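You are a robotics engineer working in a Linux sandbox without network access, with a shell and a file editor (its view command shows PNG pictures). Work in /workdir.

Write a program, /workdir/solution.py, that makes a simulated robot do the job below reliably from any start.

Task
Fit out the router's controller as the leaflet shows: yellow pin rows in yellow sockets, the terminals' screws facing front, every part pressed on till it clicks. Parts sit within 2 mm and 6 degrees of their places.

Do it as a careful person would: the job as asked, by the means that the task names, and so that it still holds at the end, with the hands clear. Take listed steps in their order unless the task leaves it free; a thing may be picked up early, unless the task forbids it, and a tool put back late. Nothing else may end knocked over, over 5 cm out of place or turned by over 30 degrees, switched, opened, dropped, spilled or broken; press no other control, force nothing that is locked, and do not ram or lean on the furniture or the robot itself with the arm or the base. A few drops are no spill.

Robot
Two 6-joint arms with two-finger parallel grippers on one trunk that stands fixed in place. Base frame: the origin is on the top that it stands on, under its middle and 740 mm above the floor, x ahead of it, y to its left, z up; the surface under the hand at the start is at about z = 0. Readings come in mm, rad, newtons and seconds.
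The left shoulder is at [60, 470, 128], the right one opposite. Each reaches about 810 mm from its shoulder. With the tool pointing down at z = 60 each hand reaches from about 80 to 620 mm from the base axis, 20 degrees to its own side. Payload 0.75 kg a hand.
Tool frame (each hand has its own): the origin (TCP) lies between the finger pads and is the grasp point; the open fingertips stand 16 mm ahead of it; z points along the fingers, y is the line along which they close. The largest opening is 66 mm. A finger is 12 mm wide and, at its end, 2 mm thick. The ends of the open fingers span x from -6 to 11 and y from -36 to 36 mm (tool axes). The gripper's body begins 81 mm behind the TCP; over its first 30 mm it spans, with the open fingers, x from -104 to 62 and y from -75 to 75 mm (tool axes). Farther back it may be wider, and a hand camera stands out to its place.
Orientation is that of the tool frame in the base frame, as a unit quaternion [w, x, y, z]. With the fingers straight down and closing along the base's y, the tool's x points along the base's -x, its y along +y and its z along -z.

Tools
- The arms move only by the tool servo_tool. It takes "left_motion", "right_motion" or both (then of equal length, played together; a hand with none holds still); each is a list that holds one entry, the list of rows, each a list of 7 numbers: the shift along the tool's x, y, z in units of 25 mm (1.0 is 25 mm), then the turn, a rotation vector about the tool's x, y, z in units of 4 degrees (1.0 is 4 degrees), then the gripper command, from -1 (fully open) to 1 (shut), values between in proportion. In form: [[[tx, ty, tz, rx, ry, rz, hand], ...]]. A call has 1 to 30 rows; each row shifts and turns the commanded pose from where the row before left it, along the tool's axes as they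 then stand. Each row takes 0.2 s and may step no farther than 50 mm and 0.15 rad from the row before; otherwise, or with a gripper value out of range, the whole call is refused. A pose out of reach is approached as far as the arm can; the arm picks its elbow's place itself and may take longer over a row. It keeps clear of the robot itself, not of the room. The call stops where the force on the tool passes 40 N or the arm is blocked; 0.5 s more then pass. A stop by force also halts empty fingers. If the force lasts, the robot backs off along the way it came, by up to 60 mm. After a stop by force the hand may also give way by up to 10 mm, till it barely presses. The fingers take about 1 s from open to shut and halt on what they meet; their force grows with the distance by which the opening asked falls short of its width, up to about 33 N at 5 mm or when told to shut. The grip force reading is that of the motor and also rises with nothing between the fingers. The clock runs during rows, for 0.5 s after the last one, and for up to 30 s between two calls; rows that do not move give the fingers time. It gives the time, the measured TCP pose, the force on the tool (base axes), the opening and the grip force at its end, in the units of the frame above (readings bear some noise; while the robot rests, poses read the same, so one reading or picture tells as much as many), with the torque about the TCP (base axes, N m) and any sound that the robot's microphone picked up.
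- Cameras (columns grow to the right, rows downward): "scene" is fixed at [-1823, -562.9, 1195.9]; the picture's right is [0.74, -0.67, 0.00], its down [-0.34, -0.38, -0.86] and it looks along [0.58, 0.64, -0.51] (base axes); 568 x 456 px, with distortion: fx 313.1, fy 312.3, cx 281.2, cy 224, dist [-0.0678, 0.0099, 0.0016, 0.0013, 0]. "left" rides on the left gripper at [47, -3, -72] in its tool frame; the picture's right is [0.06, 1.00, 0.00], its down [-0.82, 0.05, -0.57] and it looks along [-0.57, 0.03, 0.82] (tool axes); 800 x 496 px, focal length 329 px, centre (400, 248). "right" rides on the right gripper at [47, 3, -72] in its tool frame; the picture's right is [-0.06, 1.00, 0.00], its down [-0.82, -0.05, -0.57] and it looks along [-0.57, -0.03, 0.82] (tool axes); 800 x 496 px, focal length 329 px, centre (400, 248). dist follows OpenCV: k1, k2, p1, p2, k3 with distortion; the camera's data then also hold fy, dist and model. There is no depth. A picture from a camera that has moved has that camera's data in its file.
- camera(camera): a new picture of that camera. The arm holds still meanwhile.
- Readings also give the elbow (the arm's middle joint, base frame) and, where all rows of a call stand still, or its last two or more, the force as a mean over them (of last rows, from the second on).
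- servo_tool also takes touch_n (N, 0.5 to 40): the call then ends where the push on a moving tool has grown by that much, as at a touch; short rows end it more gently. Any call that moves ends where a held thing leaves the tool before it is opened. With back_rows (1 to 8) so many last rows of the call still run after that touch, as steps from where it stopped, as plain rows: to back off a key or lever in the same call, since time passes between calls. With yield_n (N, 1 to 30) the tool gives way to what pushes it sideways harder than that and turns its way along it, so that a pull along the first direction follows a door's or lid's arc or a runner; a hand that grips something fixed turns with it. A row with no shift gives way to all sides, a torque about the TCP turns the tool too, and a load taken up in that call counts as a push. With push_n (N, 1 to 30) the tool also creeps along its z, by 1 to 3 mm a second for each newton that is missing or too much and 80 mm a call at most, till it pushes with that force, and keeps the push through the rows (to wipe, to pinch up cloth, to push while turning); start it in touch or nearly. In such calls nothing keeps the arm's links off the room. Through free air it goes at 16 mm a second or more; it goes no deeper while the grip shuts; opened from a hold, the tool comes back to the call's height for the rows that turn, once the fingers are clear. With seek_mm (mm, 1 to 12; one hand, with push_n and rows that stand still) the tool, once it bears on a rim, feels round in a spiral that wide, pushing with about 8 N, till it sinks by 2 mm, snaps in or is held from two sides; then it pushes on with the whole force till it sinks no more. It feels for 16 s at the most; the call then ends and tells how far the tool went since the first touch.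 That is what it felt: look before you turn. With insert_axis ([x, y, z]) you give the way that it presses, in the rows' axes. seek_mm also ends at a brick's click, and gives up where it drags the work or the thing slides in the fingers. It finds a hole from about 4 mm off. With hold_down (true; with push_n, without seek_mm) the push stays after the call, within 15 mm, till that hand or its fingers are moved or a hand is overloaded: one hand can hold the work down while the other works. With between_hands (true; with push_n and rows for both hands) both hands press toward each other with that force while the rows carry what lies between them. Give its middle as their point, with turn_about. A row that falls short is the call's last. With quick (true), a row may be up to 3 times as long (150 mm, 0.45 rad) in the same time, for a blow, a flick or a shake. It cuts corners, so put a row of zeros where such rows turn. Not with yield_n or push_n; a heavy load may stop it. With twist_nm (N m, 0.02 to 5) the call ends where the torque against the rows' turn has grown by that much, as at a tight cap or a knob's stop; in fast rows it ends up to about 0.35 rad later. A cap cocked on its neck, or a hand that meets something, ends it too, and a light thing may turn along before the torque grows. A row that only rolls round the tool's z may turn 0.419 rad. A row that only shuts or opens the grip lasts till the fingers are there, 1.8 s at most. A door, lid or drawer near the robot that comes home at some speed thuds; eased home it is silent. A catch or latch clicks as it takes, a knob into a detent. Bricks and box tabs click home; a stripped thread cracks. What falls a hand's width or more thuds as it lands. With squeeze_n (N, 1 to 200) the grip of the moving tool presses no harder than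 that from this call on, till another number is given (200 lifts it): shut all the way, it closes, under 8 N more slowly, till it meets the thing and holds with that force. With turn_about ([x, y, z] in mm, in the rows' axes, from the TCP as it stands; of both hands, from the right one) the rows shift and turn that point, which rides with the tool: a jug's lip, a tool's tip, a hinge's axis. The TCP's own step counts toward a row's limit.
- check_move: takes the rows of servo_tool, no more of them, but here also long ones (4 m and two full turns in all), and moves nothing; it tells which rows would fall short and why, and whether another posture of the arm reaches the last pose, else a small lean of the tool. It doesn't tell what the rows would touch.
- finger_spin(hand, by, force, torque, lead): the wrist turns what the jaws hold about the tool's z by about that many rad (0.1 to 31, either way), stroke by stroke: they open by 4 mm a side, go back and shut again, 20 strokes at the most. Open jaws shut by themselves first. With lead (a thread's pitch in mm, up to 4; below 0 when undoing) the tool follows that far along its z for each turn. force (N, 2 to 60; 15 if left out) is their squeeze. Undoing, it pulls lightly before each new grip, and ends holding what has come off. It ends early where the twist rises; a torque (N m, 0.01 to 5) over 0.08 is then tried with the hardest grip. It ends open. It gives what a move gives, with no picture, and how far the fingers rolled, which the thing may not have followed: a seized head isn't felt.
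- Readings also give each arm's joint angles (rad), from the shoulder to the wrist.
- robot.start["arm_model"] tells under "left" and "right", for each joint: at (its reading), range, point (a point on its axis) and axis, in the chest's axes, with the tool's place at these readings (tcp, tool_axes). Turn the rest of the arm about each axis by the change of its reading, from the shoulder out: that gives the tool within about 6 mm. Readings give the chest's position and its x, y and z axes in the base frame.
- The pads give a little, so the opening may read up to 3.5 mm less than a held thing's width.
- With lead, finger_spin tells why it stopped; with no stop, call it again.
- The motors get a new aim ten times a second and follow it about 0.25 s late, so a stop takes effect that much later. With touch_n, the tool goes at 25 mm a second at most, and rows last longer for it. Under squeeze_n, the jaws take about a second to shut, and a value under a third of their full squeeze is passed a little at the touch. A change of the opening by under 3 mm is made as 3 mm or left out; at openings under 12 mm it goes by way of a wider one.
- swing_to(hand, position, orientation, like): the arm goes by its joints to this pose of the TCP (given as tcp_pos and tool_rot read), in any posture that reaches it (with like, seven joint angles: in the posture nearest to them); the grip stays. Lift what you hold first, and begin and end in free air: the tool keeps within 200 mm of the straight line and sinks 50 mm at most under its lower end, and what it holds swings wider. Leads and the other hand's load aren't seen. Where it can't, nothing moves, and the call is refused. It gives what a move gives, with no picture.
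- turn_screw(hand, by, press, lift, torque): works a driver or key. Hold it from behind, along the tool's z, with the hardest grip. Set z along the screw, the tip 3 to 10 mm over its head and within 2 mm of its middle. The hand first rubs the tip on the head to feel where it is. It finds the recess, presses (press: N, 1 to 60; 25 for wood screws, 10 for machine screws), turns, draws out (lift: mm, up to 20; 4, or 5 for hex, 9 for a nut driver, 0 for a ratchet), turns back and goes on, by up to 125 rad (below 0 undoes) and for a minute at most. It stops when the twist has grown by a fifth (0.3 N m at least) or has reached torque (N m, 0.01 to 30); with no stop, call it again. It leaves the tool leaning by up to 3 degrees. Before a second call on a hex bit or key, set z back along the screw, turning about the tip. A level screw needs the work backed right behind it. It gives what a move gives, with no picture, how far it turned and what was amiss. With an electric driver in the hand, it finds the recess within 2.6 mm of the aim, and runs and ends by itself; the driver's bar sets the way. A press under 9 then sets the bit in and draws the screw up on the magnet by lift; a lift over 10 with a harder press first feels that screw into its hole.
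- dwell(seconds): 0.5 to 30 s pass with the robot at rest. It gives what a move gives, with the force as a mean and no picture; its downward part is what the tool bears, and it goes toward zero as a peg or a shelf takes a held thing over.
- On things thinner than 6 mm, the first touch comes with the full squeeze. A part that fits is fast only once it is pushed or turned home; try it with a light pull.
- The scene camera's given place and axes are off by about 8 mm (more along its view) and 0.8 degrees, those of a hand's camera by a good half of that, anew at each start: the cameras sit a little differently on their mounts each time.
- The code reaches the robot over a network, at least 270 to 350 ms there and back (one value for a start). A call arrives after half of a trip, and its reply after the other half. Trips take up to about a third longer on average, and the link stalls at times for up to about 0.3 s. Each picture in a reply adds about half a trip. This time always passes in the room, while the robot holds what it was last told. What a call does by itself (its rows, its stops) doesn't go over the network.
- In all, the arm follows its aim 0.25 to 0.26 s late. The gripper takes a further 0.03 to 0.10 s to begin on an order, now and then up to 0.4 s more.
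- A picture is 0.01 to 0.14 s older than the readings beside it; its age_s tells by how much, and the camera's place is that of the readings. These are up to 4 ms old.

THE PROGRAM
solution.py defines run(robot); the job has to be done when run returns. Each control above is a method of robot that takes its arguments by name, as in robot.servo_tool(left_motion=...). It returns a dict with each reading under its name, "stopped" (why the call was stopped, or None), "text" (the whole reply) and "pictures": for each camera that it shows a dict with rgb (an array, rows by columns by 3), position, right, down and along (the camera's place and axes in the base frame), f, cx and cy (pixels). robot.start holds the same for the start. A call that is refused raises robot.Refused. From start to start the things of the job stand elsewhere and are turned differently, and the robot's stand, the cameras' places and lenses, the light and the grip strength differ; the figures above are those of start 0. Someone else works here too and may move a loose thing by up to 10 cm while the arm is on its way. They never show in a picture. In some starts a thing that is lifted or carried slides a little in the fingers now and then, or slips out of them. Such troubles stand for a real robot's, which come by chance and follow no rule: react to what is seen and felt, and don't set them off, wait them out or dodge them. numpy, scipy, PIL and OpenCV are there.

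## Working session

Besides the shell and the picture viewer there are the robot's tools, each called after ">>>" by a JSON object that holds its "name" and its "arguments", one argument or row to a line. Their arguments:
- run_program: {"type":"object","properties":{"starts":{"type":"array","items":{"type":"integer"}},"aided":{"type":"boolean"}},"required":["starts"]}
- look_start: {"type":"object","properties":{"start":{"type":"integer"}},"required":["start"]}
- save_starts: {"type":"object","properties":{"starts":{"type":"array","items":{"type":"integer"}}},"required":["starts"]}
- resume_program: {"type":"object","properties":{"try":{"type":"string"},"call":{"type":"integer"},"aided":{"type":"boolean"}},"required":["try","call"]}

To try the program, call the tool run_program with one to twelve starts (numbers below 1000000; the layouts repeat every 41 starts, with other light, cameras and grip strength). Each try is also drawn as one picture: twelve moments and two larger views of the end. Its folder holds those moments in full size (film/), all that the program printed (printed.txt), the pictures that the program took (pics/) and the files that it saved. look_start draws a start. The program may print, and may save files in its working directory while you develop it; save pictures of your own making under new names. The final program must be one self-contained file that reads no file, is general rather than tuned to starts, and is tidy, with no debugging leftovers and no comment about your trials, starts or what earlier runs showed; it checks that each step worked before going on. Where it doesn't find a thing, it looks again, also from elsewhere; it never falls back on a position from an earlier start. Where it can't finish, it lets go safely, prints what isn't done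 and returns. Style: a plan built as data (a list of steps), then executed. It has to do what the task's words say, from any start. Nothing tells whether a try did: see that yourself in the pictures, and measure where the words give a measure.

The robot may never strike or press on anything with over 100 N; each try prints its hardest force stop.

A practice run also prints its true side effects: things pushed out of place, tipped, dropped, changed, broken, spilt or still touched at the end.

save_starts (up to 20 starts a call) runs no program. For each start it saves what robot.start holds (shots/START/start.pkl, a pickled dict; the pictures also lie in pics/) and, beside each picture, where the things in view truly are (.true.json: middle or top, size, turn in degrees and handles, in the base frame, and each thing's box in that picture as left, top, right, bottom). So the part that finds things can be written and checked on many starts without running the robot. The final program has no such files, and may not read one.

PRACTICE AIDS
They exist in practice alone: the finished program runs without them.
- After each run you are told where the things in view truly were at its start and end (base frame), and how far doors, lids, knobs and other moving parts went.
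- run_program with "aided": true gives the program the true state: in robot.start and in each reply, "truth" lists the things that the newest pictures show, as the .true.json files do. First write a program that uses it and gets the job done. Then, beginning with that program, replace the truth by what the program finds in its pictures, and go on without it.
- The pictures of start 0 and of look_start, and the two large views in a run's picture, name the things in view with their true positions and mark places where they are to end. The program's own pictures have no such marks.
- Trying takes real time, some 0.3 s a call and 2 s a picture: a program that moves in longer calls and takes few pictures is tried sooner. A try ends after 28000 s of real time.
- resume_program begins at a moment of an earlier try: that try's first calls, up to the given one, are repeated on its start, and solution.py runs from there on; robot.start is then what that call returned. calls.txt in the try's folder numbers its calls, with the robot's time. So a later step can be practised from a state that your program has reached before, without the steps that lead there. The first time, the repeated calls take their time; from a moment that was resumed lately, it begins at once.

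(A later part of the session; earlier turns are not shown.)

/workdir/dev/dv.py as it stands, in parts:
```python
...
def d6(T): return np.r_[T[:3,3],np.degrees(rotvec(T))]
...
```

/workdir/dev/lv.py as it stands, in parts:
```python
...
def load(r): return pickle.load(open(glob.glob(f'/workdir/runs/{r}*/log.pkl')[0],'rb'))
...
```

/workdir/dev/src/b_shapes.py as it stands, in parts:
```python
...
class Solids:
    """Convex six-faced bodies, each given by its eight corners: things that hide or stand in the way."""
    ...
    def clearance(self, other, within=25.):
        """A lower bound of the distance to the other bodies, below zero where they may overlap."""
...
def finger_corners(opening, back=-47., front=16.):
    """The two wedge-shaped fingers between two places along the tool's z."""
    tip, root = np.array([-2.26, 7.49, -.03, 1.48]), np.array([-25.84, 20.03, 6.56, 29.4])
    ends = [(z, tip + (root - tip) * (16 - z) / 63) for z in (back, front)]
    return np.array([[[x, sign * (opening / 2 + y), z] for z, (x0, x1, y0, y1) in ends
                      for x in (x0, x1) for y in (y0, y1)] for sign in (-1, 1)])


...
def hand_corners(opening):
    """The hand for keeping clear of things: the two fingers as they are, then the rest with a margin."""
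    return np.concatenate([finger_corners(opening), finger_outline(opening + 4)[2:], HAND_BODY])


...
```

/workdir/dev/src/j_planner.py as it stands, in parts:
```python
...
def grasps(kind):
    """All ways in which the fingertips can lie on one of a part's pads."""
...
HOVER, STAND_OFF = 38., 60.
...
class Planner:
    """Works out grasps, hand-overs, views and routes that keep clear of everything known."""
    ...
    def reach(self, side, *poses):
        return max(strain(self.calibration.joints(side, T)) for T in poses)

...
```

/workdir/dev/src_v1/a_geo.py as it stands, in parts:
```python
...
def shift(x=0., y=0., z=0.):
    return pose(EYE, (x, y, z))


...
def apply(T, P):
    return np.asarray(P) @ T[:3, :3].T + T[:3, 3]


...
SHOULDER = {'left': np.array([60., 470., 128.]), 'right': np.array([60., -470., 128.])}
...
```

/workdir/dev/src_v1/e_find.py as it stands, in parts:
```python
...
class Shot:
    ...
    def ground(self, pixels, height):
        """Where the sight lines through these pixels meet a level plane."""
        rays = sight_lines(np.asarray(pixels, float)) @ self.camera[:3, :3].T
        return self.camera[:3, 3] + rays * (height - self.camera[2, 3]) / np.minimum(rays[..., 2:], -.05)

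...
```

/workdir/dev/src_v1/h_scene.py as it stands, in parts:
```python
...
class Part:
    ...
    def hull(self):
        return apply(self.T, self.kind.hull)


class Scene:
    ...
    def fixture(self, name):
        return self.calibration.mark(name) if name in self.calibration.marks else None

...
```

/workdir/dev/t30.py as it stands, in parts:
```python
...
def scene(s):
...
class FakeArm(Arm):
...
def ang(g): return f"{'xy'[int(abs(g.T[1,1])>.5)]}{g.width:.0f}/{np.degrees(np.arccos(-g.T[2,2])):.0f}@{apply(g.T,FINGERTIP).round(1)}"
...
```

```bash
cd /workdir/dev/src; cat c_vision.py e_find.py f_search.py
```

```text
# ---------------------------------------------------------------- pictures (turned upright, fingers at the top)

FOCAL, CENTRE, WIDTH, HEIGHT = 329.2, np.array([399.5, 247.5]), 800, 496


def project(points):
    return points[..., :2] / np.maximum(points[..., 2:], 1e-3) * FOCAL + CENTRE


def sight_lines(pixels):
    return np.concatenate([(pixels - CENTRE) / FOCAL, np.ones(pixels.shape[:-1] + (1,))], -1)


def in_frame(pixels, border=6):
    return (np.abs(pixels - CENTRE) < CENTRE - border).all(-1)


def sample(image, pixels, how=cv2.INTER_LINEAR):
    grid = pixels.astype(np.float32)
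    return cv2.remap(image, grid[..., 0], grid[..., 1], how, borderMode=cv2.BORDER_REPLICATE)


def camera_pose(picture):
    axes = np.array([-np.asarray(picture['right']), -np.asarray(picture['down']), picture['along']]).T
    return pose(square_up(axes), picture['position'])


def table_grey(images):
    """The table's colour as this camera shows it."""
    pixels = np.concatenate([image[300::4, ::4].reshape(-1, 3) for image in images]).astype(np.float32)
    plain = pixels[(pixels.min(1) > 70) & (pixels.max(1) < 185) & (np.ptp(pixels, axis=1) < .2 * pixels.max(1))]
    return np.median(plain, 0)


def spread(mm, deg):
    """Covariance of a pose from its standard deviations along and about the axes."""
    return np.diag(np.r_[np.ones(3) * mm, np.radians(np.ones(3) * deg)] ** 2)


def nudge(T, x, about):
    """T shifted by x[:3] and turned by x[3:] about a point, all in the outer frame."""
    R = rot(x[3:])
    return pose(R, about + x[:3] - R @ about) @ T


def offset(T, origin, point):
    """The nudge that takes the pose origin to T, about a point of the thing."""
    return np.r_[apply(T, point) - apply(origin, point), rotvec(T[:3, :3] @ origin[:3, :3].T)]


def visible_edges(shape, T, camera, blockers, clear=1.8):
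    """The shape's edge points that a camera can see, with the materials on their two sides."""
    V = inv(camera) @ T
    back = inv(V)
    eye = back[:3, 3]
    P, tangent, owner = shape.outline(eye)
    C = apply(V, P)
    at = project(C)
    run = project(apply(V, P + .1 * tangent)) - at
    ok = (C[:, 2] > 20) & in_frame(at) & (norm(run) * C[:, 2] / FOCAL > .025)
    ok[ok] = shape.cast(eye, sight_lines(at[ok]) @ back[:3, :3].T)[0] > C[ok, 2] - .4
    ok[ok] = ~blockers.hide(camera[:3, 3], apply(T, P[ok]))
    P, at, owner, normal = P[ok], at[ok], owner[ok], unit(run[ok])[:, ::-1] * [-1, 1]
    probes = at + np.array([-clear, -.3, .3, clear])[:, None, None] * normal
    depth, piece, face = (a.reshape(4, -1) for a in shape.cast(eye, sight_lines(probes.reshape(-1, 2)) @ back[:3, :3].T))
    depth, material = np.minimum(depth, 1e5), shape.material[piece]
    same = (material[1:] == material[:-1]) & ((piece[1:] < 0) | (
        (face[1:] == face[:-1]) & (np.abs(np.diff(depth, axis=0)) < [[8], [1.5], [8]])))
    ok = same[0] & ~same[1] & same[2] & (piece[1:3] == owner).any(0) & (material[1:3] != MATERIAL['pins']).all(0)
    return P[ok], at[ok], normal[ok], material[1:3, ok], owner[ok]


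def find_edges(image, at, normal, sides, reach):
    """Look along each normal for the step between the two materials: where it is, and how sure that is."""
    offsets = np.arange(-reach - 2, reach + 2.01, .5)
    line = at[:, None] + offsets[:, None] * normal[:, None]
    along = (normal[:, ::-1] * [1, -1])[:, None]
    profile = sum(sample(image, line + k * along, cv2.INTER_CUBIC) for k in (-1, 0, 1)) / 3
    slope = norm(profile[:, 2:] - profile[:, :-2])
    a, b, c = slope[:, 1:-3], slope[:, 2:-2], slope[:, 3:-1]
    index = colour_index(profile)
    belief = 1
    for own, other, colours in ((sides[0], sides[1], index[:, :-6]), (sides[1], sides[0], index[:, 6:])):
        belief = belief * np.where(own[:, None] >= 0, .1 + .9 * SUITS[own[:, None], colours],
                                   1 - .6 * SUITS[other[:, None], colours])
    score = ((b > a) & (b >= c)) * np.sqrt(np.minimum(b, 30)) * belief * np.exp(-(offsets[3:-3] / reach) ** 2)
    best = np.arange(len(at)), score.argmax(1)
    a, b, c = a[best], b[best], c[best]
    found = offsets[3:-3][best[1]] + np.clip(.25 * (a - c) / np.minimum(a - 2 * b + c, -1e-6), -.5, .5)
    return at + found[:, None] * normal, np.clip((b - 3) / 9, 0, 1) * belief[best] ** .4 * (score[best] > 0)


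def edge_gradient(points, normal, camera):
    """How far each edge point moves along its normal in the picture as it moves in space."""
    C = apply(inv(camera), points)
    return np.c_[normal, -(normal * C[:, :2]).sum(1) / C[:, 2]] * (FOCAL / C[:, 2:]) @ camera[:3, :3].T


def fit(shape, T, covariance, image, camera, blockers, reaches=(5, 4, 3, 2, 2), start=None):
    """Lay the shape's edges on the picture's, given a prior pose: new pose, covariance and share of edges met."""
    prior, stiffness, quality = T, np.linalg.inv(covariance), 0.
    T = T if start is None else start
    H, view = stiffness, inv(camera)
    for reach in reaches:
        P, at, normal, sides, _ = visible_edges(shape, T, camera, blockers)
        if len(P) < 12:
            return prior, covariance, 0.
        target, sure = find_edges(image, at, normal, sides, reach)
        for _ in range(3):
            W, middle = apply(T, P), apply(T, shape.middle)
            miss = ((target - project(apply(view, W))) * normal).sum(1)
            g = edge_gradient(W, normal, camera)
            J = np.c_[g, np.cross(W - middle, g)]
            weight = sure / (1 + (miss / (.25 * reach)) ** 2) * 3 / reach
            H = stiffness + J.T @ (J * weight[:, None])
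            T = nudge(T, np.linalg.solve(H, J.T @ (weight * miss) - stiffness @ offset(T, prior, shape.middle)), middle)
        quality = float((np.minimum(2 * sure, 1) * (np.abs(miss) < .8)).sum() / (len(P) + 5))
    return T, np.linalg.inv(H), quality


def fit_fingers(image, mount, opening):
    """Where the camera sits on the hand, from the outline of the fingers: pose, covariance and share of edges met."""
    grey = image.mean(2)
    dark = cv2.morphologyEx((grey < 72).astype(np.uint8), cv2.MORPH_OPEN, np.ones((3, 3), np.uint8))
    _, labels, stats, _ = cv2.connectedComponentsWithStats(dark)
    rows, columns = np.nonzero((stats[labels, cv2.CC_STAT_AREA] > 8000) & (dark > 0))
    corners = finger_corners(opening, back=-15.)
    tips, lines = corners[:, 7], []
    for tip in tips:
        side = np.sign(project(apply(inv(mount), tip))[0] - CENTRE[0])
        own = (columns - CENTRE[0]) * side > 0
        if not own.any():
            return mount, spread(6, .5), 0.
        i = np.argmax(np.where(own, rows - .35 * side * columns, -1e9))
        lines.append(unit(mount[:3, :3] @ sight_lines(np.array([columns[i], rows[i]], float))))
    across = [EYE - np.outer(d, d) for d in lines]
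    prior, stiffness = mount, np.linalg.inv(spread(8, .5))
    mount = pose(mount, np.linalg.solve(sum(across), sum(A @ tip for A, tip in zip(across, tips))))
    share = np.linspace(.12, .88, 16)[:, None]
    edges = [(c[i], c[j], c.mean(0)) for c in corners for i, j in ((4, 0), (4, 6), (7, 3))]
    P = np.concatenate([a + share * (b - a) for a, b, _ in edges])
    ahead, inside = (np.repeat(x, len(share), 0) for x in ([b - a for a, b, _ in edges], [m for _, _, m in edges]))
    sides = np.tile([[MATERIAL['black']], [-1]], len(P))
    for reach in (10, 7, 4, 3, 2, 2):
        at, view = project(apply(inv(mount), P)), inv(mount)
        normal = unit(project(apply(view, P + .01 * ahead)) - at)[:, ::-1] * [-1, 1]
        normal *= np.sign((normal * (at - project(apply(view, inside)))).sum(1))[:, None]
        target, sure = find_edges(image, at, normal, sides, reach)
        for _ in range(3):
            miss = ((target - project(apply(inv(mount), P))) * normal).sum(1)
            g = -edge_gradient(P, normal, mount)
            J = np.c_[g, np.cross(P - mount[:3, 3], g)]
            weight = sure / (1 + (miss / (.25 * reach)) ** 2)
            H = stiffness + J.T @ (J * weight[:, None])
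            x = np.linalg.solve(H, J.T @ (weight * miss) - stiffness @ offset(mount, prior, np.zeros(3)))
            mount = nudge(mount, x, mount[:3, 3])
    return mount, np.linalg.inv(H), float(np.mean((sure > .3) & (np.abs(miss) < 1)))


# ---------------------------------------------------------------- finding things in a picture

class Shot:
    """A picture from one hand's camera, with that arm's joint readings."""

    def __init__(self, side, q, opening, rgb):
        self.side, self.q, self.opening, self.rgb = side, q, opening, rgb
        self.image = self.index = self.tool = self.camera = self.bodies = self.hidden = None

    def develop(self, grey):
        self.image = cv2.GaussianBlur(self.rgb.astype(np.float32) * (128 / grey).astype(np.float32), (0, 0), .6)
        self.index = colour_index(self.image)

    def place(self, tool, mount, others=NOTHING):
        """Set where the picture was taken from, and which bodies besides the fingers stand in the view."""
        self.tool, self.camera = tool, tool @ mount
        self.bodies = np.concatenate([apply(tool, finger_outline(self.opening)), others])
        self.hidden = self.covered(self.bodies, 1).astype(np.uint8)

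    def fit(self, shape, T, covariance, reaches, others=NOTHING, start=None):
        return fit(shape, T, covariance, self.image, self.camera, Solids(np.concatenate([self.bodies, others])),
                   reaches, start)

    def pixels(self, points):
        return project(apply(inv(self.camera), points))

    def ground(self, pixels, height):
        """Where the sight lines through these pixels meet a level plane."""
        rays = sight_lines(np.asarray(pixels, float)) @ self.camera[:3, :3].T
        return self.camera[:3, 3] + rays * (height - self.camera[2, 3]) / np.minimum(rays[..., 2:], -.05)

    def covered(self, corners, grow=0):
        """Mask of the pixels that these bodies cover."""
        mask = np.zeros((HEIGHT, WIDTH), np.uint8)
        for body in apply(inv(self.camera), np.reshape(corners, (-1, 8, 3))):
            front, behind = body[body[:, 2] > 3], body[body[:, 2] <= 3]
            if len(front):
                cuts = [a + (b - a) * (a[2] - 3) / (a[2] - b[2]) for a in front for b in behind]
                outline = np.clip(project(np.array([*front, *cuts])), -2e4, 2e4).round().astype(np.int32)
                cv2.fillConvexPoly(mask, cv2.convexHull(outline), 1)
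        return cv2.dilate(mask, np.ones((2 * grow + 1, 2 * grow + 1), np.uint8)) > 0


def find_plate(shots, suits, size, height, turns, near=-100., far=700.):
    """The best place for a level rectangle of one colour: its pose on the table, and how well it matches."""
    pitch, corner = 4., np.array([-100., -600.])
    grid = np.stack(np.meshgrid(np.arange(200), np.arange(300), indexing='ij'), -1) * pitch + corner
    total, count = 0, 0
    for shot in shots:
        points = apply(inv(shot.camera), np.dstack([grid, np.full(grid.shape[:2], height)]))
        at = project(points)
        seen = in_frame(at) & (points[..., 2] > 20) & (sample(shot.hidden, at, cv2.INTER_NEAREST) == 0)
        total, count = total + (2 * sample(cv2.blur(suits[shot.index], (3, 3)), at) - 1) * seen, count + seen
    plan = (total / np.maximum(count, 1)).astype(np.float32)
    reach = int(norm(np.array(size)) / 2 / pitch) + 6
    cells = np.stack(np.meshgrid(*[np.arange(-reach, reach + 1)] * 2, indexing='ij'), -1) * pitch
    best = (-1., None)
    for turn in turns:
        outside = (np.abs(cells @ rz(turn)[:2, :2]) - np.array(size) / 2).max(2)
        inner, ring = outside < 0, (outside > 0) & (outside < 20)
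        score = cv2.filter2D(plan, -1, (inner * 1. - ring) / (inner.sum() + ring.sum()), borderType=cv2.BORDER_CONSTANT)
        score[(grid[..., 0] < near) | (grid[..., 0] > far)] = -.5
        cell = np.unravel_index(score.argmax(), score.shape)
        if score[cell] > best[0]:
            best = (float(score[cell]), pose(rz(turn), (*grid[cell], 0)))
    return best[::-1]


def sweep(shape, shot, centre, turns, span, cells, keep):
    """Try the shape's colours in each of the given turns around a point: the best few distinct poses."""
    eye = shot.camera[:3, 3]
    far, z = norm(centre - eye), unit(centre - eye)
    x = unit(np.cross(shot.camera[:3, 1], z))
    axes = np.array([x, np.cross(z, x), z])
    pitch = shape.radius / cells
    extra = int(span / pitch) + 1

    def rays(n):
        g = np.arange(-n, n + 1) * pitch / far
        return np.dstack([*np.meshgrid(g, g), np.ones((2 * n + 1, 2 * n + 1))]) @ axes

    at = shot.pixels(eye + far * cv2.resize(rays(cells + extra), None, fx=2, fy=2))
    index, materials = colour_index(sample(shot.image, at)), np.unique(shape.material[:-1])
    seen = in_frame(at, 0) & (sample(shot.hidden, at, cv2.INTER_NEAREST) == 0)
    maps = np.array([cv2.resize(MERIT[m][index] * seen, None, fx=.5, fy=.5, interpolation=cv2.INTER_AREA)
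                     for m in materials])
    windows = np.lib.stride_tricks.sliding_window_view(maps, (2 * cells + 1,) * 2, axis=(1, 2))
    windows = windows.transpose(1, 2, 0, 3, 4).reshape((2 * extra + 1) ** 2, -1)
    lines = rays(cells).reshape(-1, 3)
    labels = np.array([shape.material[shape.cast(shape.middle - far * z @ R, lines @ R)[1]] for R in turns])
    scores = (labels[:, None] == materials[:, None]).reshape(len(turns), -1).astype(np.float32) @ windows.T
    found = []
    for i in np.argsort(-scores.max(1)):
        if len(found) < keep and all(np.trace(turns[i].T @ T[:3, :3]) < 2.9 for T in found):
            down, across = np.array(divmod(scores[i].argmax(), 2 * extra + 1)) - extra
            found.append(pose(turns[i], centre + (across * axes[0] + down * axes[1]) * pitch - turns[i] @ shape.middle))
    return found


def painted(shape, T, shot, pixels):
    """The material that the shape shows at these pixels, -1 beside it."""
    view = inv(T) @ shot.camera
    return shape.material[shape.cast(view[:3, 3], sight_lines(pixels) @ view[:3, :3].T)[1]]


def patch(shape, T, shot):
    """Pixels around the shape, the colour of each (-1 where it is out of sight) and the area that each stands for."""
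    at = np.clip(shot.pixels(apply(T, shape.points)), -400, 1200)
    low, high = at.min(0).astype(int), at.max(0).astype(int) + 2
    stride = 1 + int((high - low).max() / 110)
    pixels = np.mgrid[low[0]:high[0]:stride, low[1]:high[1]:stride].reshape(2, -1).T
    u, v = np.clip(pixels, 0, [WIDTH - 1, HEIGHT - 1]).T
    return pixels, np.where(in_frame(pixels, 0) & (shot.hidden[v, u] == 0), shot.index[v, u], -1), stride ** 2


def agreement(shape, T, shot):
    """How well the picture's colours bear the pose out, the area in view (pixels), and its share of the whole."""
    pixels, colours, area = patch(shape, T, shot)
    material = painted(shape, T, shot, pixels)
    on = (material >= 0) & (colours >= 0)
    return MERIT[material[on], colours[on]].sum() * area, on.sum() * area, on.sum() / max((material >= 0).sum(), 1)


def resting_turns(sides, yaw_step):
    """Orientations with a face (sides 1), an edge (2) or a corner (3) downward."""
    turns = []
    for down in np.array(list(np.ndindex(3, 3, 3))) - 1.:
        if np.abs(down).sum() in sides:
            across = unit(np.cross(down, [.3, .5, .81]))
            lying = np.array([across, np.cross(across, unit(down)), -unit(down)])
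            turns += [rz(a) @ lying for a in range(0, 360, yaw_step)]
    return np.array(turns)


FLAT, LEANING = resting_turns((1,), 10), resting_turns((2, 3), 15)
STANDING = np.array([rz(a) for a in range(0, 360, 5)])
NEARBY = np.array([rot(np.radians(7) * (np.array(d) - 2)) for d in np.ndindex(5, 5, 5)])


def lean(T):
    """The smallest turn that would lay one of the thing's faces level."""
    axis = T[:3, np.abs(T[2, :3]).argmax()]
    swing = np.cross(axis * np.sign(axis[2]), UP)
    return unit(swing) * np.arcsin(min(norm(swing), 1))


class Sighting:
    """A part's pose fitted to one picture, and how well the picture bears it out."""

    def __init__(self, kind, shot, T, covariance, start=None, others=NOTHING):
        shape = kind.shape
        self.distance = norm(apply(T, shape.middle) - shot.camera[:3, 3])
        first = int(np.clip(shape.radius * FOCAL / self.distance / 11, 4, 14))
        self.T, self.covariance, edges = shot.fit(shape, T, covariance, (*range(first, 2, -2), 3, 2, 2, 2), others, start)
        merit, area, self.share = agreement(shape, self.T, shot)
        self.score = merit * (1 + .8 * edges)
        self.trust = edges * np.clip(merit / (area + 20) / kind.vivid, 0, 1) * min(.4 + .75 * self.share, 1)
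```

View /workdir/start0/pics/000_scene.png

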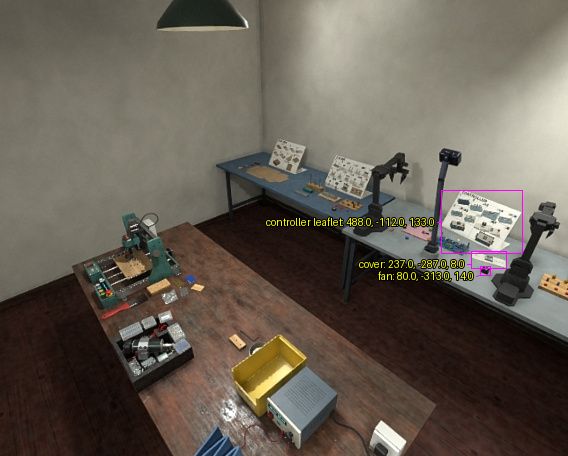

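```bash
cd /workdir/dev; cat e8.py; cat t30.py; cat ov.py; ls ../runs | tail -20; ls ../runs/013_start2; python3 -c "
import json;d=json.load(open('../shots/0/pics/000_scene.true.json'));print(json.dumps(d)[:2500])"
```

```text
def run(robot):
    robot=Rec(robot);cell=Cell(robot);side='left';arm=cell.arms[side];first=round(robot.start['left_tcp_pos'][0]);rng=np.random.default_rng(first)
    try:
        arm.settle();T0={345:pose(rz(-90)@DOWN,(360,220,150)),384:pose(rz(-60)@DOWN,(230,230,120)),352:pose(rz(-20)@ry(15)@DOWN,(460,250,130))}[first];arm.sweep(inverse(side,T0))
        for a in (0,1.3,2.6):
            for i in range(36):
                goal=inverse(side,nudge(T0,np.r_[rng.uniform(-4,4,2),rng.uniform(-6,6),np.radians(rng.uniform(-.7,.7,3))],T0[:3,3]));q0=arm.q
                lead=BAND*np.sign(goal-q0);aims=[arm.neutral(q0+t*(goal-q0))+lead for t in (.4,.8,1,1,1)]
                tick=np.radians(a)*np.outer([0,1,-1,1,0],np.eye(6)[5])
                arm.send(list(aims+tick));note(tag=a,goal=goal,q0=q0,aim=aims[-1],q=arm.q)
    except Trouble as e: print('TROUBLE',e)
    finally: save();print('\n'*3+' '*1500)
from dv import *
import os
NM={'stepper driver':'driver','processor module':'module','speed knob':'knob'}
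def scene(s):
    f=f'/tmp/scene{s}.pkl'
    sc,S,truth=raw_shots(f'007_start{s}',['survey','part']);sv=[x for x in S if x.e['tag']=='survey']
    if os.path.exists(f):
        sc.calibration,sc.leaflet,P=pickle.load(open(f,'rb'))
    else:
        sc.calibrate(sv);sc.find_leaflet(sv);best={}
        for sh in sv: sc.notice(sh)
        for sh in S:
            if sh.e['tag']!='part': continue
            sc.place(sh);t=sh.e['thing'];k=KINDS[NM.get(t['name'],t['name'])];pts=sc.spots(k,sh,(sh.hidden>0)|sc.board_mask(sh,k));c=min(pts+[np.array(t['centre'])+[0,0,99]],key=lambda p:norm(p-t['centre']))
            if norm(c-t["centre"])>25: c=np.array(t["centre"])
            seen=sc.locate(k,sh,c,effort=4);key=tuple(t['centre'])
            if key not in best or seen.trust>best[key][1].trust: best[key]=(k.name,seen)
        P=list(best.values());pickle.dump((sc.calibration,sc.leaflet,P),open(f,'wb'))
    sc.parts=[Part(KINDS[n],seen) for n,seen in P if seen.trust>.45]
    return sc
class FakeArm(Arm):
    def __init__(s,side,cal):
        s.side=side;s.calibration=cal;s.q=cal.joints(side,home(side));s.part=s.hold=None;s.width=s.opening=66
def ang(g): return f"{'xy'[int(abs(g.T[1,1])>.5)]}{g.width:.0f}/{np.degrees(np.arccos(-g.T[2,2])):.0f}@{apply(g.T,FINGERTIP).round(1)}"
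if __name__=='__main__':
  t=time.time();print({n:len(grasps(k)) for n,k in KINDS.items()},time.time()-t)
  for s in map(int,sys.argv[1:]):
    sc=scene(s);arms={x:FakeArm(x,sc.calibration) for x in SHOULDER};pl=Planner(sc,arms);print(s,'board',sc.fixture('board')[:2,3])
    for name,seats in PLAN:
        seats=list(seats)
        for p in [p for p in sc.parts if p.kind is seats[0].kind][:len(seats)]:
            t=time.time();c,o=pl.from_table(p,p.T,seats);msg=f"{p.kind.name[:6]} {p.centre.round()} tilt {np.degrees(np.arccos(p.T[2,2])):.0f} cost {c:.1f} {time.time()-t:.1f}s"
            if o:
                A=arms[o.side];msg+=f" {o.side[0]} {o.cost:.1f} {ang(o.grasp)} +{o.opening-o.grasp.width:.0f}";A.part=p;A.hold=inv(o.grasp.T)
                st=pl.seating(o.side,o.grasp,seats,pl.room(p))
                if st: msg+=f" seat {st.cost:.1f}"
                elif c<20:
                    c2,_,st,op=pl.best_pair([Option(0,o.side,o.grasp,0)],pl.seatings(OTHER[o.side],p,seats));t=time.time()
                    try: q=pl.meeting(A,arms[OTHER[o.side]],st.grasp);msg+=f" PASS x{c2-st.cost:.1f} {ang(st.grasp)} seat {st.cost:.1f} q{q.round(1)} {time.time()-t:.1f}s"
                    except Trouble as e: msg+=str(e)
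                A.part=None;seat=st.seat if st else seats[0];seats.remove(seat);p.T=sc.fixture('board')@seat.T
            print(' ',msg)
# ov.py run sel... : overlays of debug entries. sel = call number or tag[:name]
from dv import *
def entries(run):
    L=load(run);d=glob.glob(f'/workdir/runs/{run}*')[0];S=[e for e in L if e['kind']=='debug' and e['tag']=='surveyed']
    F=sorted((f for f in glob.glob(d+'/pics/*.png') if '/000_' not in f),key=lambda f:int(f.split('/')[-1].split('_')[0]));C=[e['call'] for e in L if e['kind']=='camera']
    return L,dict(zip(C,F[-len(C):])),(S[0] if S else None)
def shot_of(d,e,S):
    f=d[e['call']];s=Shot(e['side'],e['q'],e['opening'],cv2.imread(f)[::-1,::-1,::-1]);s.develop(S['greys'][e['side']]);s.tool=e['tool'];s.camera=e['camera'];s.bodies=e['bodies']
    if s.bodies is not None: s.hidden=s.covered(s.bodies,1).astype(np.uint8)
    return s
if __name__=='__main__':
    L,d,S=entries(sys.argv[1]);mode=sys.argv[2];ims=[];D=[e for e in L if e['kind']=='debug' and 'camera' in e]
    for sel in sys.argv[3:]:
        t,*n=sel.split(':');E=[e for e in D if (str(e['call'])==t or e['tag']==t) and (not n or n[0] in e.get('name','board'))]
        for call in sorted({e['call'] for e in E}):
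            es=[e for e in E if e['call']==call];s=shot_of(d,es[0],S);items=[(KINDS[e['name']].shape if 'name' in e else ASSEMBLY if e.get('covered') else BOARD,e['T']) for e in es if 'T' in e];txt=f"{call} {es[0]['tag']} {es[0].get('trust',0):.2f}"
            if mode=='c': ims.append(cv2.resize(draw(s.image,items,s.camera,None,pad=25,blockers=Solids(s.bodies),txt=txt),(260,260),interpolation=cv2.INTER_AREA))
            elif not items: ims.append(cv2.resize(bgr(s.image,.8),None,fx=float(mode),fy=float(mode)))
            else: ims.append(draw(s.image,items,s.camera,float(mode),blockers=Solids(s.bodies),crop=False,txt=txt))
    out('o',ims,min(len(ims),6 if mode=='c' else max(1,int(2/float(mode)))))
010_start4
011_start1
011_start2
011_start3
012_start0
012_start3
013_start0
013_start2
013_start3
013_start4
013_start5
013_start6
014_start1
014_start3
015_start0
015_start3
015_start5
016_start0
016_start3
016_start5
calls.txt
film
film.png
log.pkl
pics
printed.txt
snaps.pkl
solution.py
{"time_s": 0.0, "things": [{"name": "stepper driver", "centre": [301.0, 189.0, 17.0], "size": [15.0, 20.0, 22.0], "yaw": 155.0, "tilt": 100, "foot_top_z": [8.0, 27.0]}, {"name": "stepper driver", "centre": [348.0, 289.0, 11.0], "size": [15.0, 20.0, 22.0], "yaw": 14.0, "tilt": 180, "foot_top_z": [0.0, 22.0]}, {"name": "cover", "centre": [237.0, -287.0, 8.0], "size": [196.0, 88.0, 15.0], "yaw": 105.0, "tilt": 0, "foot_top_z": [0.0, 15.0], "box": [471, 251, 506, 268]}, {"name": "fan", "centre": [80.0, -313.0, 14.0], "size": [40.0, 40.0, 28.0], "yaw": 92.0, "tilt": 0, "foot_top_z": [0.0, 28.0], "box": [480, 266, 490, 275]}, {"name": "controller leaflet", "centre": [488.0, -112.0, 133.0], "size": [420.0, 193.0, 265.0], "yaw": -101.0, "tilt": 0, "foot_top_z": [0.0, 265.0], "box": [441, 190, 522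, 253]}]}
```

```bash
cd /workdir/dev; export OMP_NUM_THREADS=1 OPENBLAS_NUM_THREADS=1; cat dv.py | head -40; cat t48.py; python3 - <<'E'
from dv import *
import collections
H=collections.Counter();S=collections.Counter()
for r in sorted(glob.glob('/workdir/runs/01[0-6]*')):
    try: L=load(r.split('/')[-1])
    except Exception as e: continue
    for e in L:
        if 'o' in e:
            o=e['o']
            if 'heard' in o: H[(e['kind'],str(o['heard']))]+=1
            if o.get('stopped'): S[str(o['stopped'])[:200]]+=1
            for k in o:
                if 'reach' in k: S[k[:100]+str(o[k])[:200]]+=1
print(H);[print(k,v) for k,v in S.items()]
E
```

```text
import sys,pickle,glob,time
for f in sorted(glob.glob('/workdir/dev/src/[a-w]_*.py')): exec(compile(open(f).read(),f,'exec'))
from lv import load,rgb,tile
np.set_printoptions(precision=2,suppress=True,linewidth=200)
def qR(q): return Rotation.from_quat([q[1],q[2],q[3],q[0]]).as_matrix()
def tcp(o,side): return pose(qR(o[side+'_tool_rot']),o[side+'_tcp_pos'])
def d6(T): return np.r_[T[:3,3],np.degrees(rotvec(T))]
def pic(e): return e['pic'] if 'pic' in e else list(e['o']['pictures'].values())[0]
def bgr(im,g=1): return (255*np.clip(im[:,:,::-1]/255,0,1)**g).astype(np.uint8)
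NOB=Solids([])
def draw(im,items,camera,sc=4,pad=10,blockers=NOB,g=.8,txt='',crop=True):
    E=[visible_edges(sh,T,camera,blockers,clear=.4)[1] for sh,T in items];uv=np.concatenate(E)
    if crop:
        sh,T=items[0];p=project(apply(inv(camera)@T,sh.points));c=(p.min(0)+p.max(0))/2;r=np.ptp(p,axis=0).max()/2+pad if crop is True else crop
        if sc is None: sc=130/r
        x0,y0=c-r;n=int(2*r*sc);o=cv2.warpAffine(bgr(im,g),np.array([[sc,0,-x0*sc],[0,sc,-y0*sc]]),(n,n),flags=cv2.INTER_CUBIC)
    else: x0=y0=0;o=cv2.warpAffine(bgr(im,g),np.array([[sc,0,0.],[0,sc,0]]),(int(800*sc),int(496*sc)),flags=cv2.INTER_LINEAR)
    for u,v in (uv-[x0,y0])*sc: cv2.circle(o,(int(round(u)),int(round(v))),0 if sc<2.5 else 1,(255,255,0),-1)
    cv2.putText(o,txt,(3,14),0,.45,(0,255,255),1);return o
def out(name,ims,cols): cv2.imwrite(f'/tmp/v/{name}.png',tile(ims,cols))
def session(run):
    "shots of a log, with mounts from the fingers"
    L=load(run);S=[];mounts={}
    for side in ('left','right'):
        P=[(i,e) for i,e in enumerate(L) if e['kind']=='camera' and e['side']==side]
        I=[rgb(e)[::-1,::-1] for i,e in P[:5]];g=table_grey(I);M=inv(tcp(P[0][1]['last'],side))@camera_pose(pic(P[0][1]))
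        M=NOMINAL[side]
        im=cv2.GaussianBlur((np.max(I,0)*128./g).astype(np.float32),(0,0),.6);m,C,q=fit_fingers(im,M,P[0][1]['last'][side+'_opening']);mounts[side]=(m,C)
        for i,e in P:
            s=Shot(side,inverse(side,camera_pose(pic(e))@inv(M)),e['last'][side+'_opening'],rgb(e)[::-1,::-1]);s.develop(g);s.place(forward(side,s.q),m);s.i=i;s.e=e;s.grey=g;S.append(s)
    return S,mounts
NOMINAL={'right':pose(square_up(np.array([[.0598,.8166,-.5741],[-.9982,.0489,-.0345],[0,.5751,.8181]])),(47.3,2.8,-71.9)),'left':pose(square_up(np.array([[-.0579,.8157,-.5756],[-.9983,-.0476,.0331],[0,.5765,.8171]])),(47.3,-3.0,-71.4))}
def DEBUG(*a): pass
def raw_shots(run,tags=None):
    L=load(run);S=[];sc=Scene()
    for side in ('left','right'):
        P=[(i,e) for i,e in enumerate(L) if e['kind']=='camera' and e['side']==side]
        I=[rgb(e)[::-1,::-1] for i,e in P[:5]];g=table_grey(I);M=NOMINAL[side]
        im=cv2.GaussianBlur((np.max(I,0)*128./g).astype(np.float32),(0,0),.6);m,C,q=fit_fingers(im,M,P[0][1]['last'][side+'_opening']);sc.mounts[side]=m
        for i,e in P:
from dv import *
import os
for r in sorted(os.listdir('../runs')):
  if r[:3]==sys.argv[1]:
    N={}
    for e in load(r):
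        if e['kind']=='note': N.setdefault(e['tag'],[]).append(e)
    for tag,E in N.items():
        lead=np.array([e['aim']+SAG*weight_torques('left',e['q'])-e['q'] for e in E])*1e3;w=np.array([e['goal']-e['q0'] for e in E])*1e3;mv=np.array([e['q']-e['q0'] for e in E])*1e3;txt=''
        for j in range(6):
            m=(np.abs(w[:,j])>2)&(mv[:,j]*np.sign(w[:,j])>1);A=np.c_[np.sign(w[m,j]),np.ones(m.sum())];c=np.linalg.lstsq(A,lead[m,j],rcond=None)[0];txt+=f' | {c[0]:4.1f} {c[1]:+4.1f} ~{(lead[m,j]-A@c).std():.1f}'
        X=np.array([forward('left',e['q'])[:3,3]-forward('left',e['goal'])[:3,3] for e in E]);print(r[-6:],tag,txt,X.mean(0),X.std(0),weight_torques('left',E[0]['q'])[1:3])Traceback (most recent call last):
  File "<stdin>", line 11, in <module>
AttributeError: 'str' object has no attribute 'get'
```

```bash
cd /workdir/dev; export OMP_NUM_THREADS=1 OPENBLAS_NUM_THREADS=1; python3 - <<'E'
from dv import *
import collections
H=collections.Counter();S=collections.Counter()
for r in sorted(glob.glob('/workdir/runs/01[0-6]*')):
    try: L=load(r.split('/')[-1])
    except Exception as e: continue
    for i,e in enumerate(L):
        if isinstance(e.get('o'),dict):
            o=e['o']
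            if 'heard' in o: H[(e['kind'],repr(o['heard']))]+=1
            if o.get('stopped'): S[str(o['stopped'])[:200]]+=1
            for k in o:
                if 'reach' in k: S[k[:100]+str(o[k])[:200]]+=1
print(H);[print(k,v) for k,v in S.items()]
E
python3 t48.py 016; python3 t30.py 0 2>&1 | cut -c1-170
```

```text
Counter({('servo_tool', "'snap'"): 5})
left hand out of reach, approached as far as the arm canrow 2 (row 2: joint 5 at its end (1 is at the shoulder); short by 4.0 mm and 0.0 rad) 1
stopped in row 4 (left hand): the force on the tool passed its limit at 40 N (the readings are from after the stop); the commanded pose is now the measured one 1
left hand out of reach, approached as far as the arm canrow 6 (row 6: the arm would meet the other arm; short by 23.0 mm and 0.0 rad) 1
left hand out of reach, approached as far as the arm canrow 6 (row 6: the arm would meet the other arm; short by 31.0 mm and 0.0 rad) 1
stopped in row 9 (right hand): it sank and bears again, or is held from two sides; the commanded pose is now the measured one 1
stopped in row 10 (right hand): it sank and bears again, or is held from two sides; the commanded pose is now the measured one 1
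stopped in row 10 (left hand): it sank and bears again, or is held from two sides; the commanded pose is now the measured one 4
left hand out of reach, approached as far as the arm canrow 1 (row 1: the arm would meet the robot's body; short by 7.0 mm and 0.017 rad) 1
stopped in row 3 (right hand): the force on the tool passed its limit at 46 N (the readings are from after the stop); the commanded pose is now the measured one 1
stopped in row 4 (right hand): the force on the tool passed its limit at 44 N (the readings are from after the stop); the commanded pose is now the measured one 1
start0 0  |  3.0 +0.5 ~1.9 | 17.5 -2.3 ~2.1 |  6.8 +2.0 ~2.5 |  2.8 -0.8 ~2.5 |  3.8 -1.3 ~2.8 |  3.3 +0.8 ~2.9 [ 0.3  -0.25 -0.31] [0.68 0.59 0.99] [5.27 3.33]
start0 1.3  |  1.8 +1.7 ~1.5 | 16.4 -3.7 ~1.5 |  4.1 +3.9 ~2.1 |  0.2 -2.4 ~1.5 |  1.1 -2.2 ~1.9 |  0.4 -1.0 ~2.3 [ 0.4  -0.52 -0.44] [0.78 0.84 1.22] [5.36 3.31]
start0 2.6  |  2.0 +0.9 ~1.3 | 16.7 -3.0 ~1.6 |  3.9 +4.3 ~2.4 |  1.3 -1.5 ~1.1 |  0.9 -3.3 ~2.4 | -0.5 -2.5 ~2.2 [ 0.37 -0.38  0.16] [0.83 0.66 1.14] [5.27 3.31]
start3 0  |  2.8 +1.2 ~2.3 | 14.2 -2.0 ~2.0 |  7.6 +2.0 ~2.6 |  3.1 -0.4 ~2.1 |  3.0 -2.7 ~2.9 |  3.5 +1.2 ~4.0 [-0.23 -0.11 -0.2 ] [0.62 0.71 1.89] [3.45 3.19]
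start3 1.3  |  1.3 +3.1 ~2.0 | 12.1 -0.9 ~1.8 |  5.6 +1.9 ~1.9 |  1.1 +0.3 ~1.9 |  1.8 -3.7 ~2.0 |  1.0 -2.5 ~2.7 [-0.87 -0.34  0.4 ] [0.68 0.74 1.95] [3.48 3.22]
start3 2.6  |  1.0 +4.7 ~1.6 | 11.6 -0.9 ~1.3 |  5.7 +2.5 ~1.7 |  1.1 -0.4 ~1.2 |  1.7 -4.7 ~2.3 | -0.3 -1.2 ~2.9 [-0.97 -0.57  0.53] [0.77 0.88 2.01] [3.65 3.14]
start5 0  |  2.7 -1.1 ~1.4 | 19.5 -0.5 ~1.7 |  6.8 +2.1 ~3.3 |  2.7 -0.4 ~1.9 |  4.5 -1.9 ~3.6 |  3.8 -1.3 ~2.7 [0.29 0.46 0.28] [0.65 0.67 0.93] [7.42 3.3 ]
start5 1.3  |  1.4 -1.9 ~0.7 | 17.7 -0.7 ~1.4 |  4.2 +2.9 ~3.2 |  0.7 -0.7 ~1.2 |  2.5 -1.3 ~2.5 |  0.0 -6.1 ~2.1 [0.79 0.55 0.6 ] [0.94 0.94 1.03] [7.35 3.29]
start5 2.6  |  1.3 -2.2 ~1.0 | 17.5 +0.3 ~1.5 |  3.9 +0.6 ~2.8 |  0.7 -0.6 ~1.1 |  1.3 +0.8 ~1.9 | -0.6 -6.3 ~2.5 [0.72 0.77 0.32] [0.98 1.03 0.78] [7.44 3.3 ]
{'module': 624, 'knob': 252, 'relay': 1632, 'motor terminal': 1392, 'power terminal': 1360, 'fuse': 1140, 'driver': 1286, 'fan': 52, 'cover': 40} 2.2841484546661377
0 board [221.9  -49.12]
  driver [348. 293.  13.] tilt 179 cost 3.9 1.7s l 0.6 x20/180@[ 0.  -0.  12.6] +14 PASS x0.0 y11/0@[ 0.  0. 13.] seat 0.3 q[-1.8  0.1  2.4  1.9  1.3 -1.5] 0.2s
  driver [302. 191.  18.] tilt 100 cost 4.1 1.1s l 0.8 x20/105@[0.  3.9 9.2] +14 PASS x0.0 y11/0@[ 0.  0. 13.] seat 0.3 q[-0.9  0.7  1.4 -1.3  1.7 -1. ] 0.1s
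  driver [215. 148.  18.] tilt 100 cost 4.1 0.7s l 0.8 x20/105@[0.  3.9 9.2] +14 PASS x0.0 y11/0@[ 0.  0. 13.] seat 0.3 q[-0.7  0.5  1.8 -1.2  1.7  2.1] 0.1s
  module [ 85. 329.   9.] tilt 1 cost 2.5 0.2s l 1.6 x18/15@[ 0.  -1.1  4.1] +14 seat 0.9
  relay [ 76. 199.   7.] tilt 89 cost 3.8 1.1s l 0.6 y20/105@[-2.5  0.  17.3] +14 PASS x0.1 x16/0@[ 0.  0. 12.] seat 0.2 q[-1.8  0.3  2.2  1.7  1.5  1. ] 0.2s
  fuse [330. -60.   2.] tilt 85 cost 6.3 0.6s r 1.8 y19/90@[ 0.9  0.  12.8] +14 PASS x0.7 x5/15@[ 0.   3.5 13.2] seat 0.7 q[ 0.8  0.6  1.3  1.3  1.7 -2. ] 0.2s
  motor  [179. 276.  17.] tilt 91 cost 3.9 1.0s l 0.6 y23/105@[-3.4  0.  19.6] +14 PASS x0.1 x12/0@[ 0.  0. 10.] seat 0.2 q[-0.7  0.5  1.7 -1.2  1.7 -0.9] 0.1s
  motor  [244. 232.  17.] tilt 89 cost 3.9 0.8s l 0.6 y23/105@[-3.4  0.  19.6] +14 PASS x0.1 x12/0@[ 0.  0. 10.] seat 0.2 q[-0.7  0.5  1.7 -1.2  1.7 -0.9] 0.1s
  motor  [277. 129.  22.] tilt 1 cost 0.5 0.4s l 0.2 y23/0@[ 0.  0. 10.] +14 seat 0.2
  power  [157.  82.  12.] tilt 113 cost inf 0.2s
  cover [ 248. -285.    7.] tilt 0 cost 0.6 0.1s r 0.3 x47/0@[0. 0. 6.] +14 seat 0.3
  fan [  92. -312.   11.] tilt 0 cost 0.7 0.1s r 0.5 x40/0@[ 0.  0. 16.] +14 seat 0.2
  knob [  52. -141.    9.] tilt 2 cost 0.4 0.4s r 0.2 x20/0@[0. 0. 6.] +14 seat 0.2
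```

```bash
cd /workdir/dev; export OMP_NUM_THREADS=1 OPENBLAS_NUM_THREADS=1; cat > t60.py <<'E'
from t30 import *
import collections
sc=scene(0);arms={x:FakeArm(x,sc.calibration) for x in SHOULDER};pl=Planner(sc,arms)
p=[p for p in sc.parts if p.kind.name=='power terminal'][0];print(d6(p.T),p.T[2,:3],'low',p.hull[...,2].min(),sc.ground(p.centre),d6(sc.fixture('mat')),d6(sc.fixture('board')))
room=pl.room(p);R=[]
for g in grasps(p.kind):
    T=p.T@g.T
    if T[2,2]>-.76: continue
    for side in arms:
        R.append((side,ang(g),round(T[2,2],2),round(pl.reach(side,T,T@shift(z=-HOVER),shift(z=HOVER)@T),1),round(Solids(apply(T,hand_corners(g.width+8)[2:])).clearance(room,15),1),round(Solids(apply(T,finger_corners(g.width+4.5))).clearance(room,2),1)))
print(len(R));[print(r) for r in sorted([r for r in R if r[3]<9],key=lambda r:-min(r[4]-2,r[5]))[:8]]
E
python3 t60.py
```

```text
[165.3   87.55  16.09  64.78 -92.89   0.42] [ 0.76  0.52 -0.39] low -1.5373247831906411 0.0 [224.37 186.51   0.     0.     0.     1.33] [221.9  -49.12   0.     0.     0.     1.36]
152
('left', 'y17/135@[ 3.2  0.  11.9]', np.float64(-0.81), 0.0, -1.9, -1.7)
('right', 'y17/135@[ 3.2  0.  11.9]', np.float64(-0.81), 0.7, -1.9, -1.7)
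('left', 'y17/135@[0.7 0.  9.4]', np.float64(-0.81), 0.0, -1.9, 1.1)
('right', 'y17/135@[0.7 0.  9.4]', np.float64(-0.81), 1.1, -1.9, 1.1)
('left', 'y17/135@[-0.6  0.  10.8]', np.float64(-0.81), 0.0, -1.9, 0.6)
('right', 'y17/135@[-0.6  0.  10.8]', np.float64(-0.81), 1.0, -1.9, 0.6)
('left', 'y17/135@[-3.1  0.   8.3]', np.float64(-0.81), 0.0, -1.9, 2)
('left', 'y17/135@[-2.4  0.  12.5]', np.float64(-0.81), 0.0, -1.9, 0.0)
```

```bash
cd /workdir/dev; export OMP_NUM_THREADS=1 OPENBLAS_NUM_THREADS=1; cat >> t60.py <<'E'
print(collections.Counter((r[1].split('@')[0],float(r[2])) for r in R if r[0]=='left'))
for g in grasps(p.kind):
    T=p.T@g.T
    if T[2,2]<-.76 and ang(g).startswith('y17/135@[-3.1'):
        H=apply(T,hand_corners(g.width+8));print(d6(T))
        for i,h in enumerate(H):
            for j,c in enumerate(room.corners):
                d=Solids(h).clearance(Solids(c),15)
                if d<3: print(i,j,round(d,1),c.min(0),c.max(0))
E
python3 t60.py | tail -n +11
```

```text
Counter({('y17/135', -0.81): 32, ('y17/120', -0.85): 22, ('y17/105', -0.83): 22})
[ 169.34   85.97   22.83   69.17 -131.82  -28.12]
0 0 2.0 [ -400. -1200.   -50.] [ 900. 1200.    0.]
2 40 2.0 [194.76  37.37  10.  ] [202.74  45.35  41.2 ]
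4 42 -1.0 [268.74  39.12  10.  ] [276.72  47.11  41.2 ]
4 43 -1.9 [270.58  40.97  41.2 ] [274.88  45.26  47.1 ]
[ 166.81   81.63   24.16 -136.55  -71.65   39.85]
1 0 2.0 [ -400. -1200.   -50.] [ 900. 1200.    0.]
1 40 -4.6 [194.76  37.37  10.  ] [202.74  45.35  41.2 ]
1 41 -2.5 [196.6   39.21  41.2 ] [200.9   43.51  47.1 ]
3 40 1.2 [194.76  37.37  10.  ] [202.74  45.35  41.2 ]
3 41 -2.4 [196.6   39.21  41.2 ] [200.9   43.51  47.1 ]
4 42 -1.0 [268.74  39.12  10.  ] [276.72  47.11  41.2 ]
4 43 -1.9 [270.58  40.97  41.2 ] [274.88  45.26  47.1 ]
```

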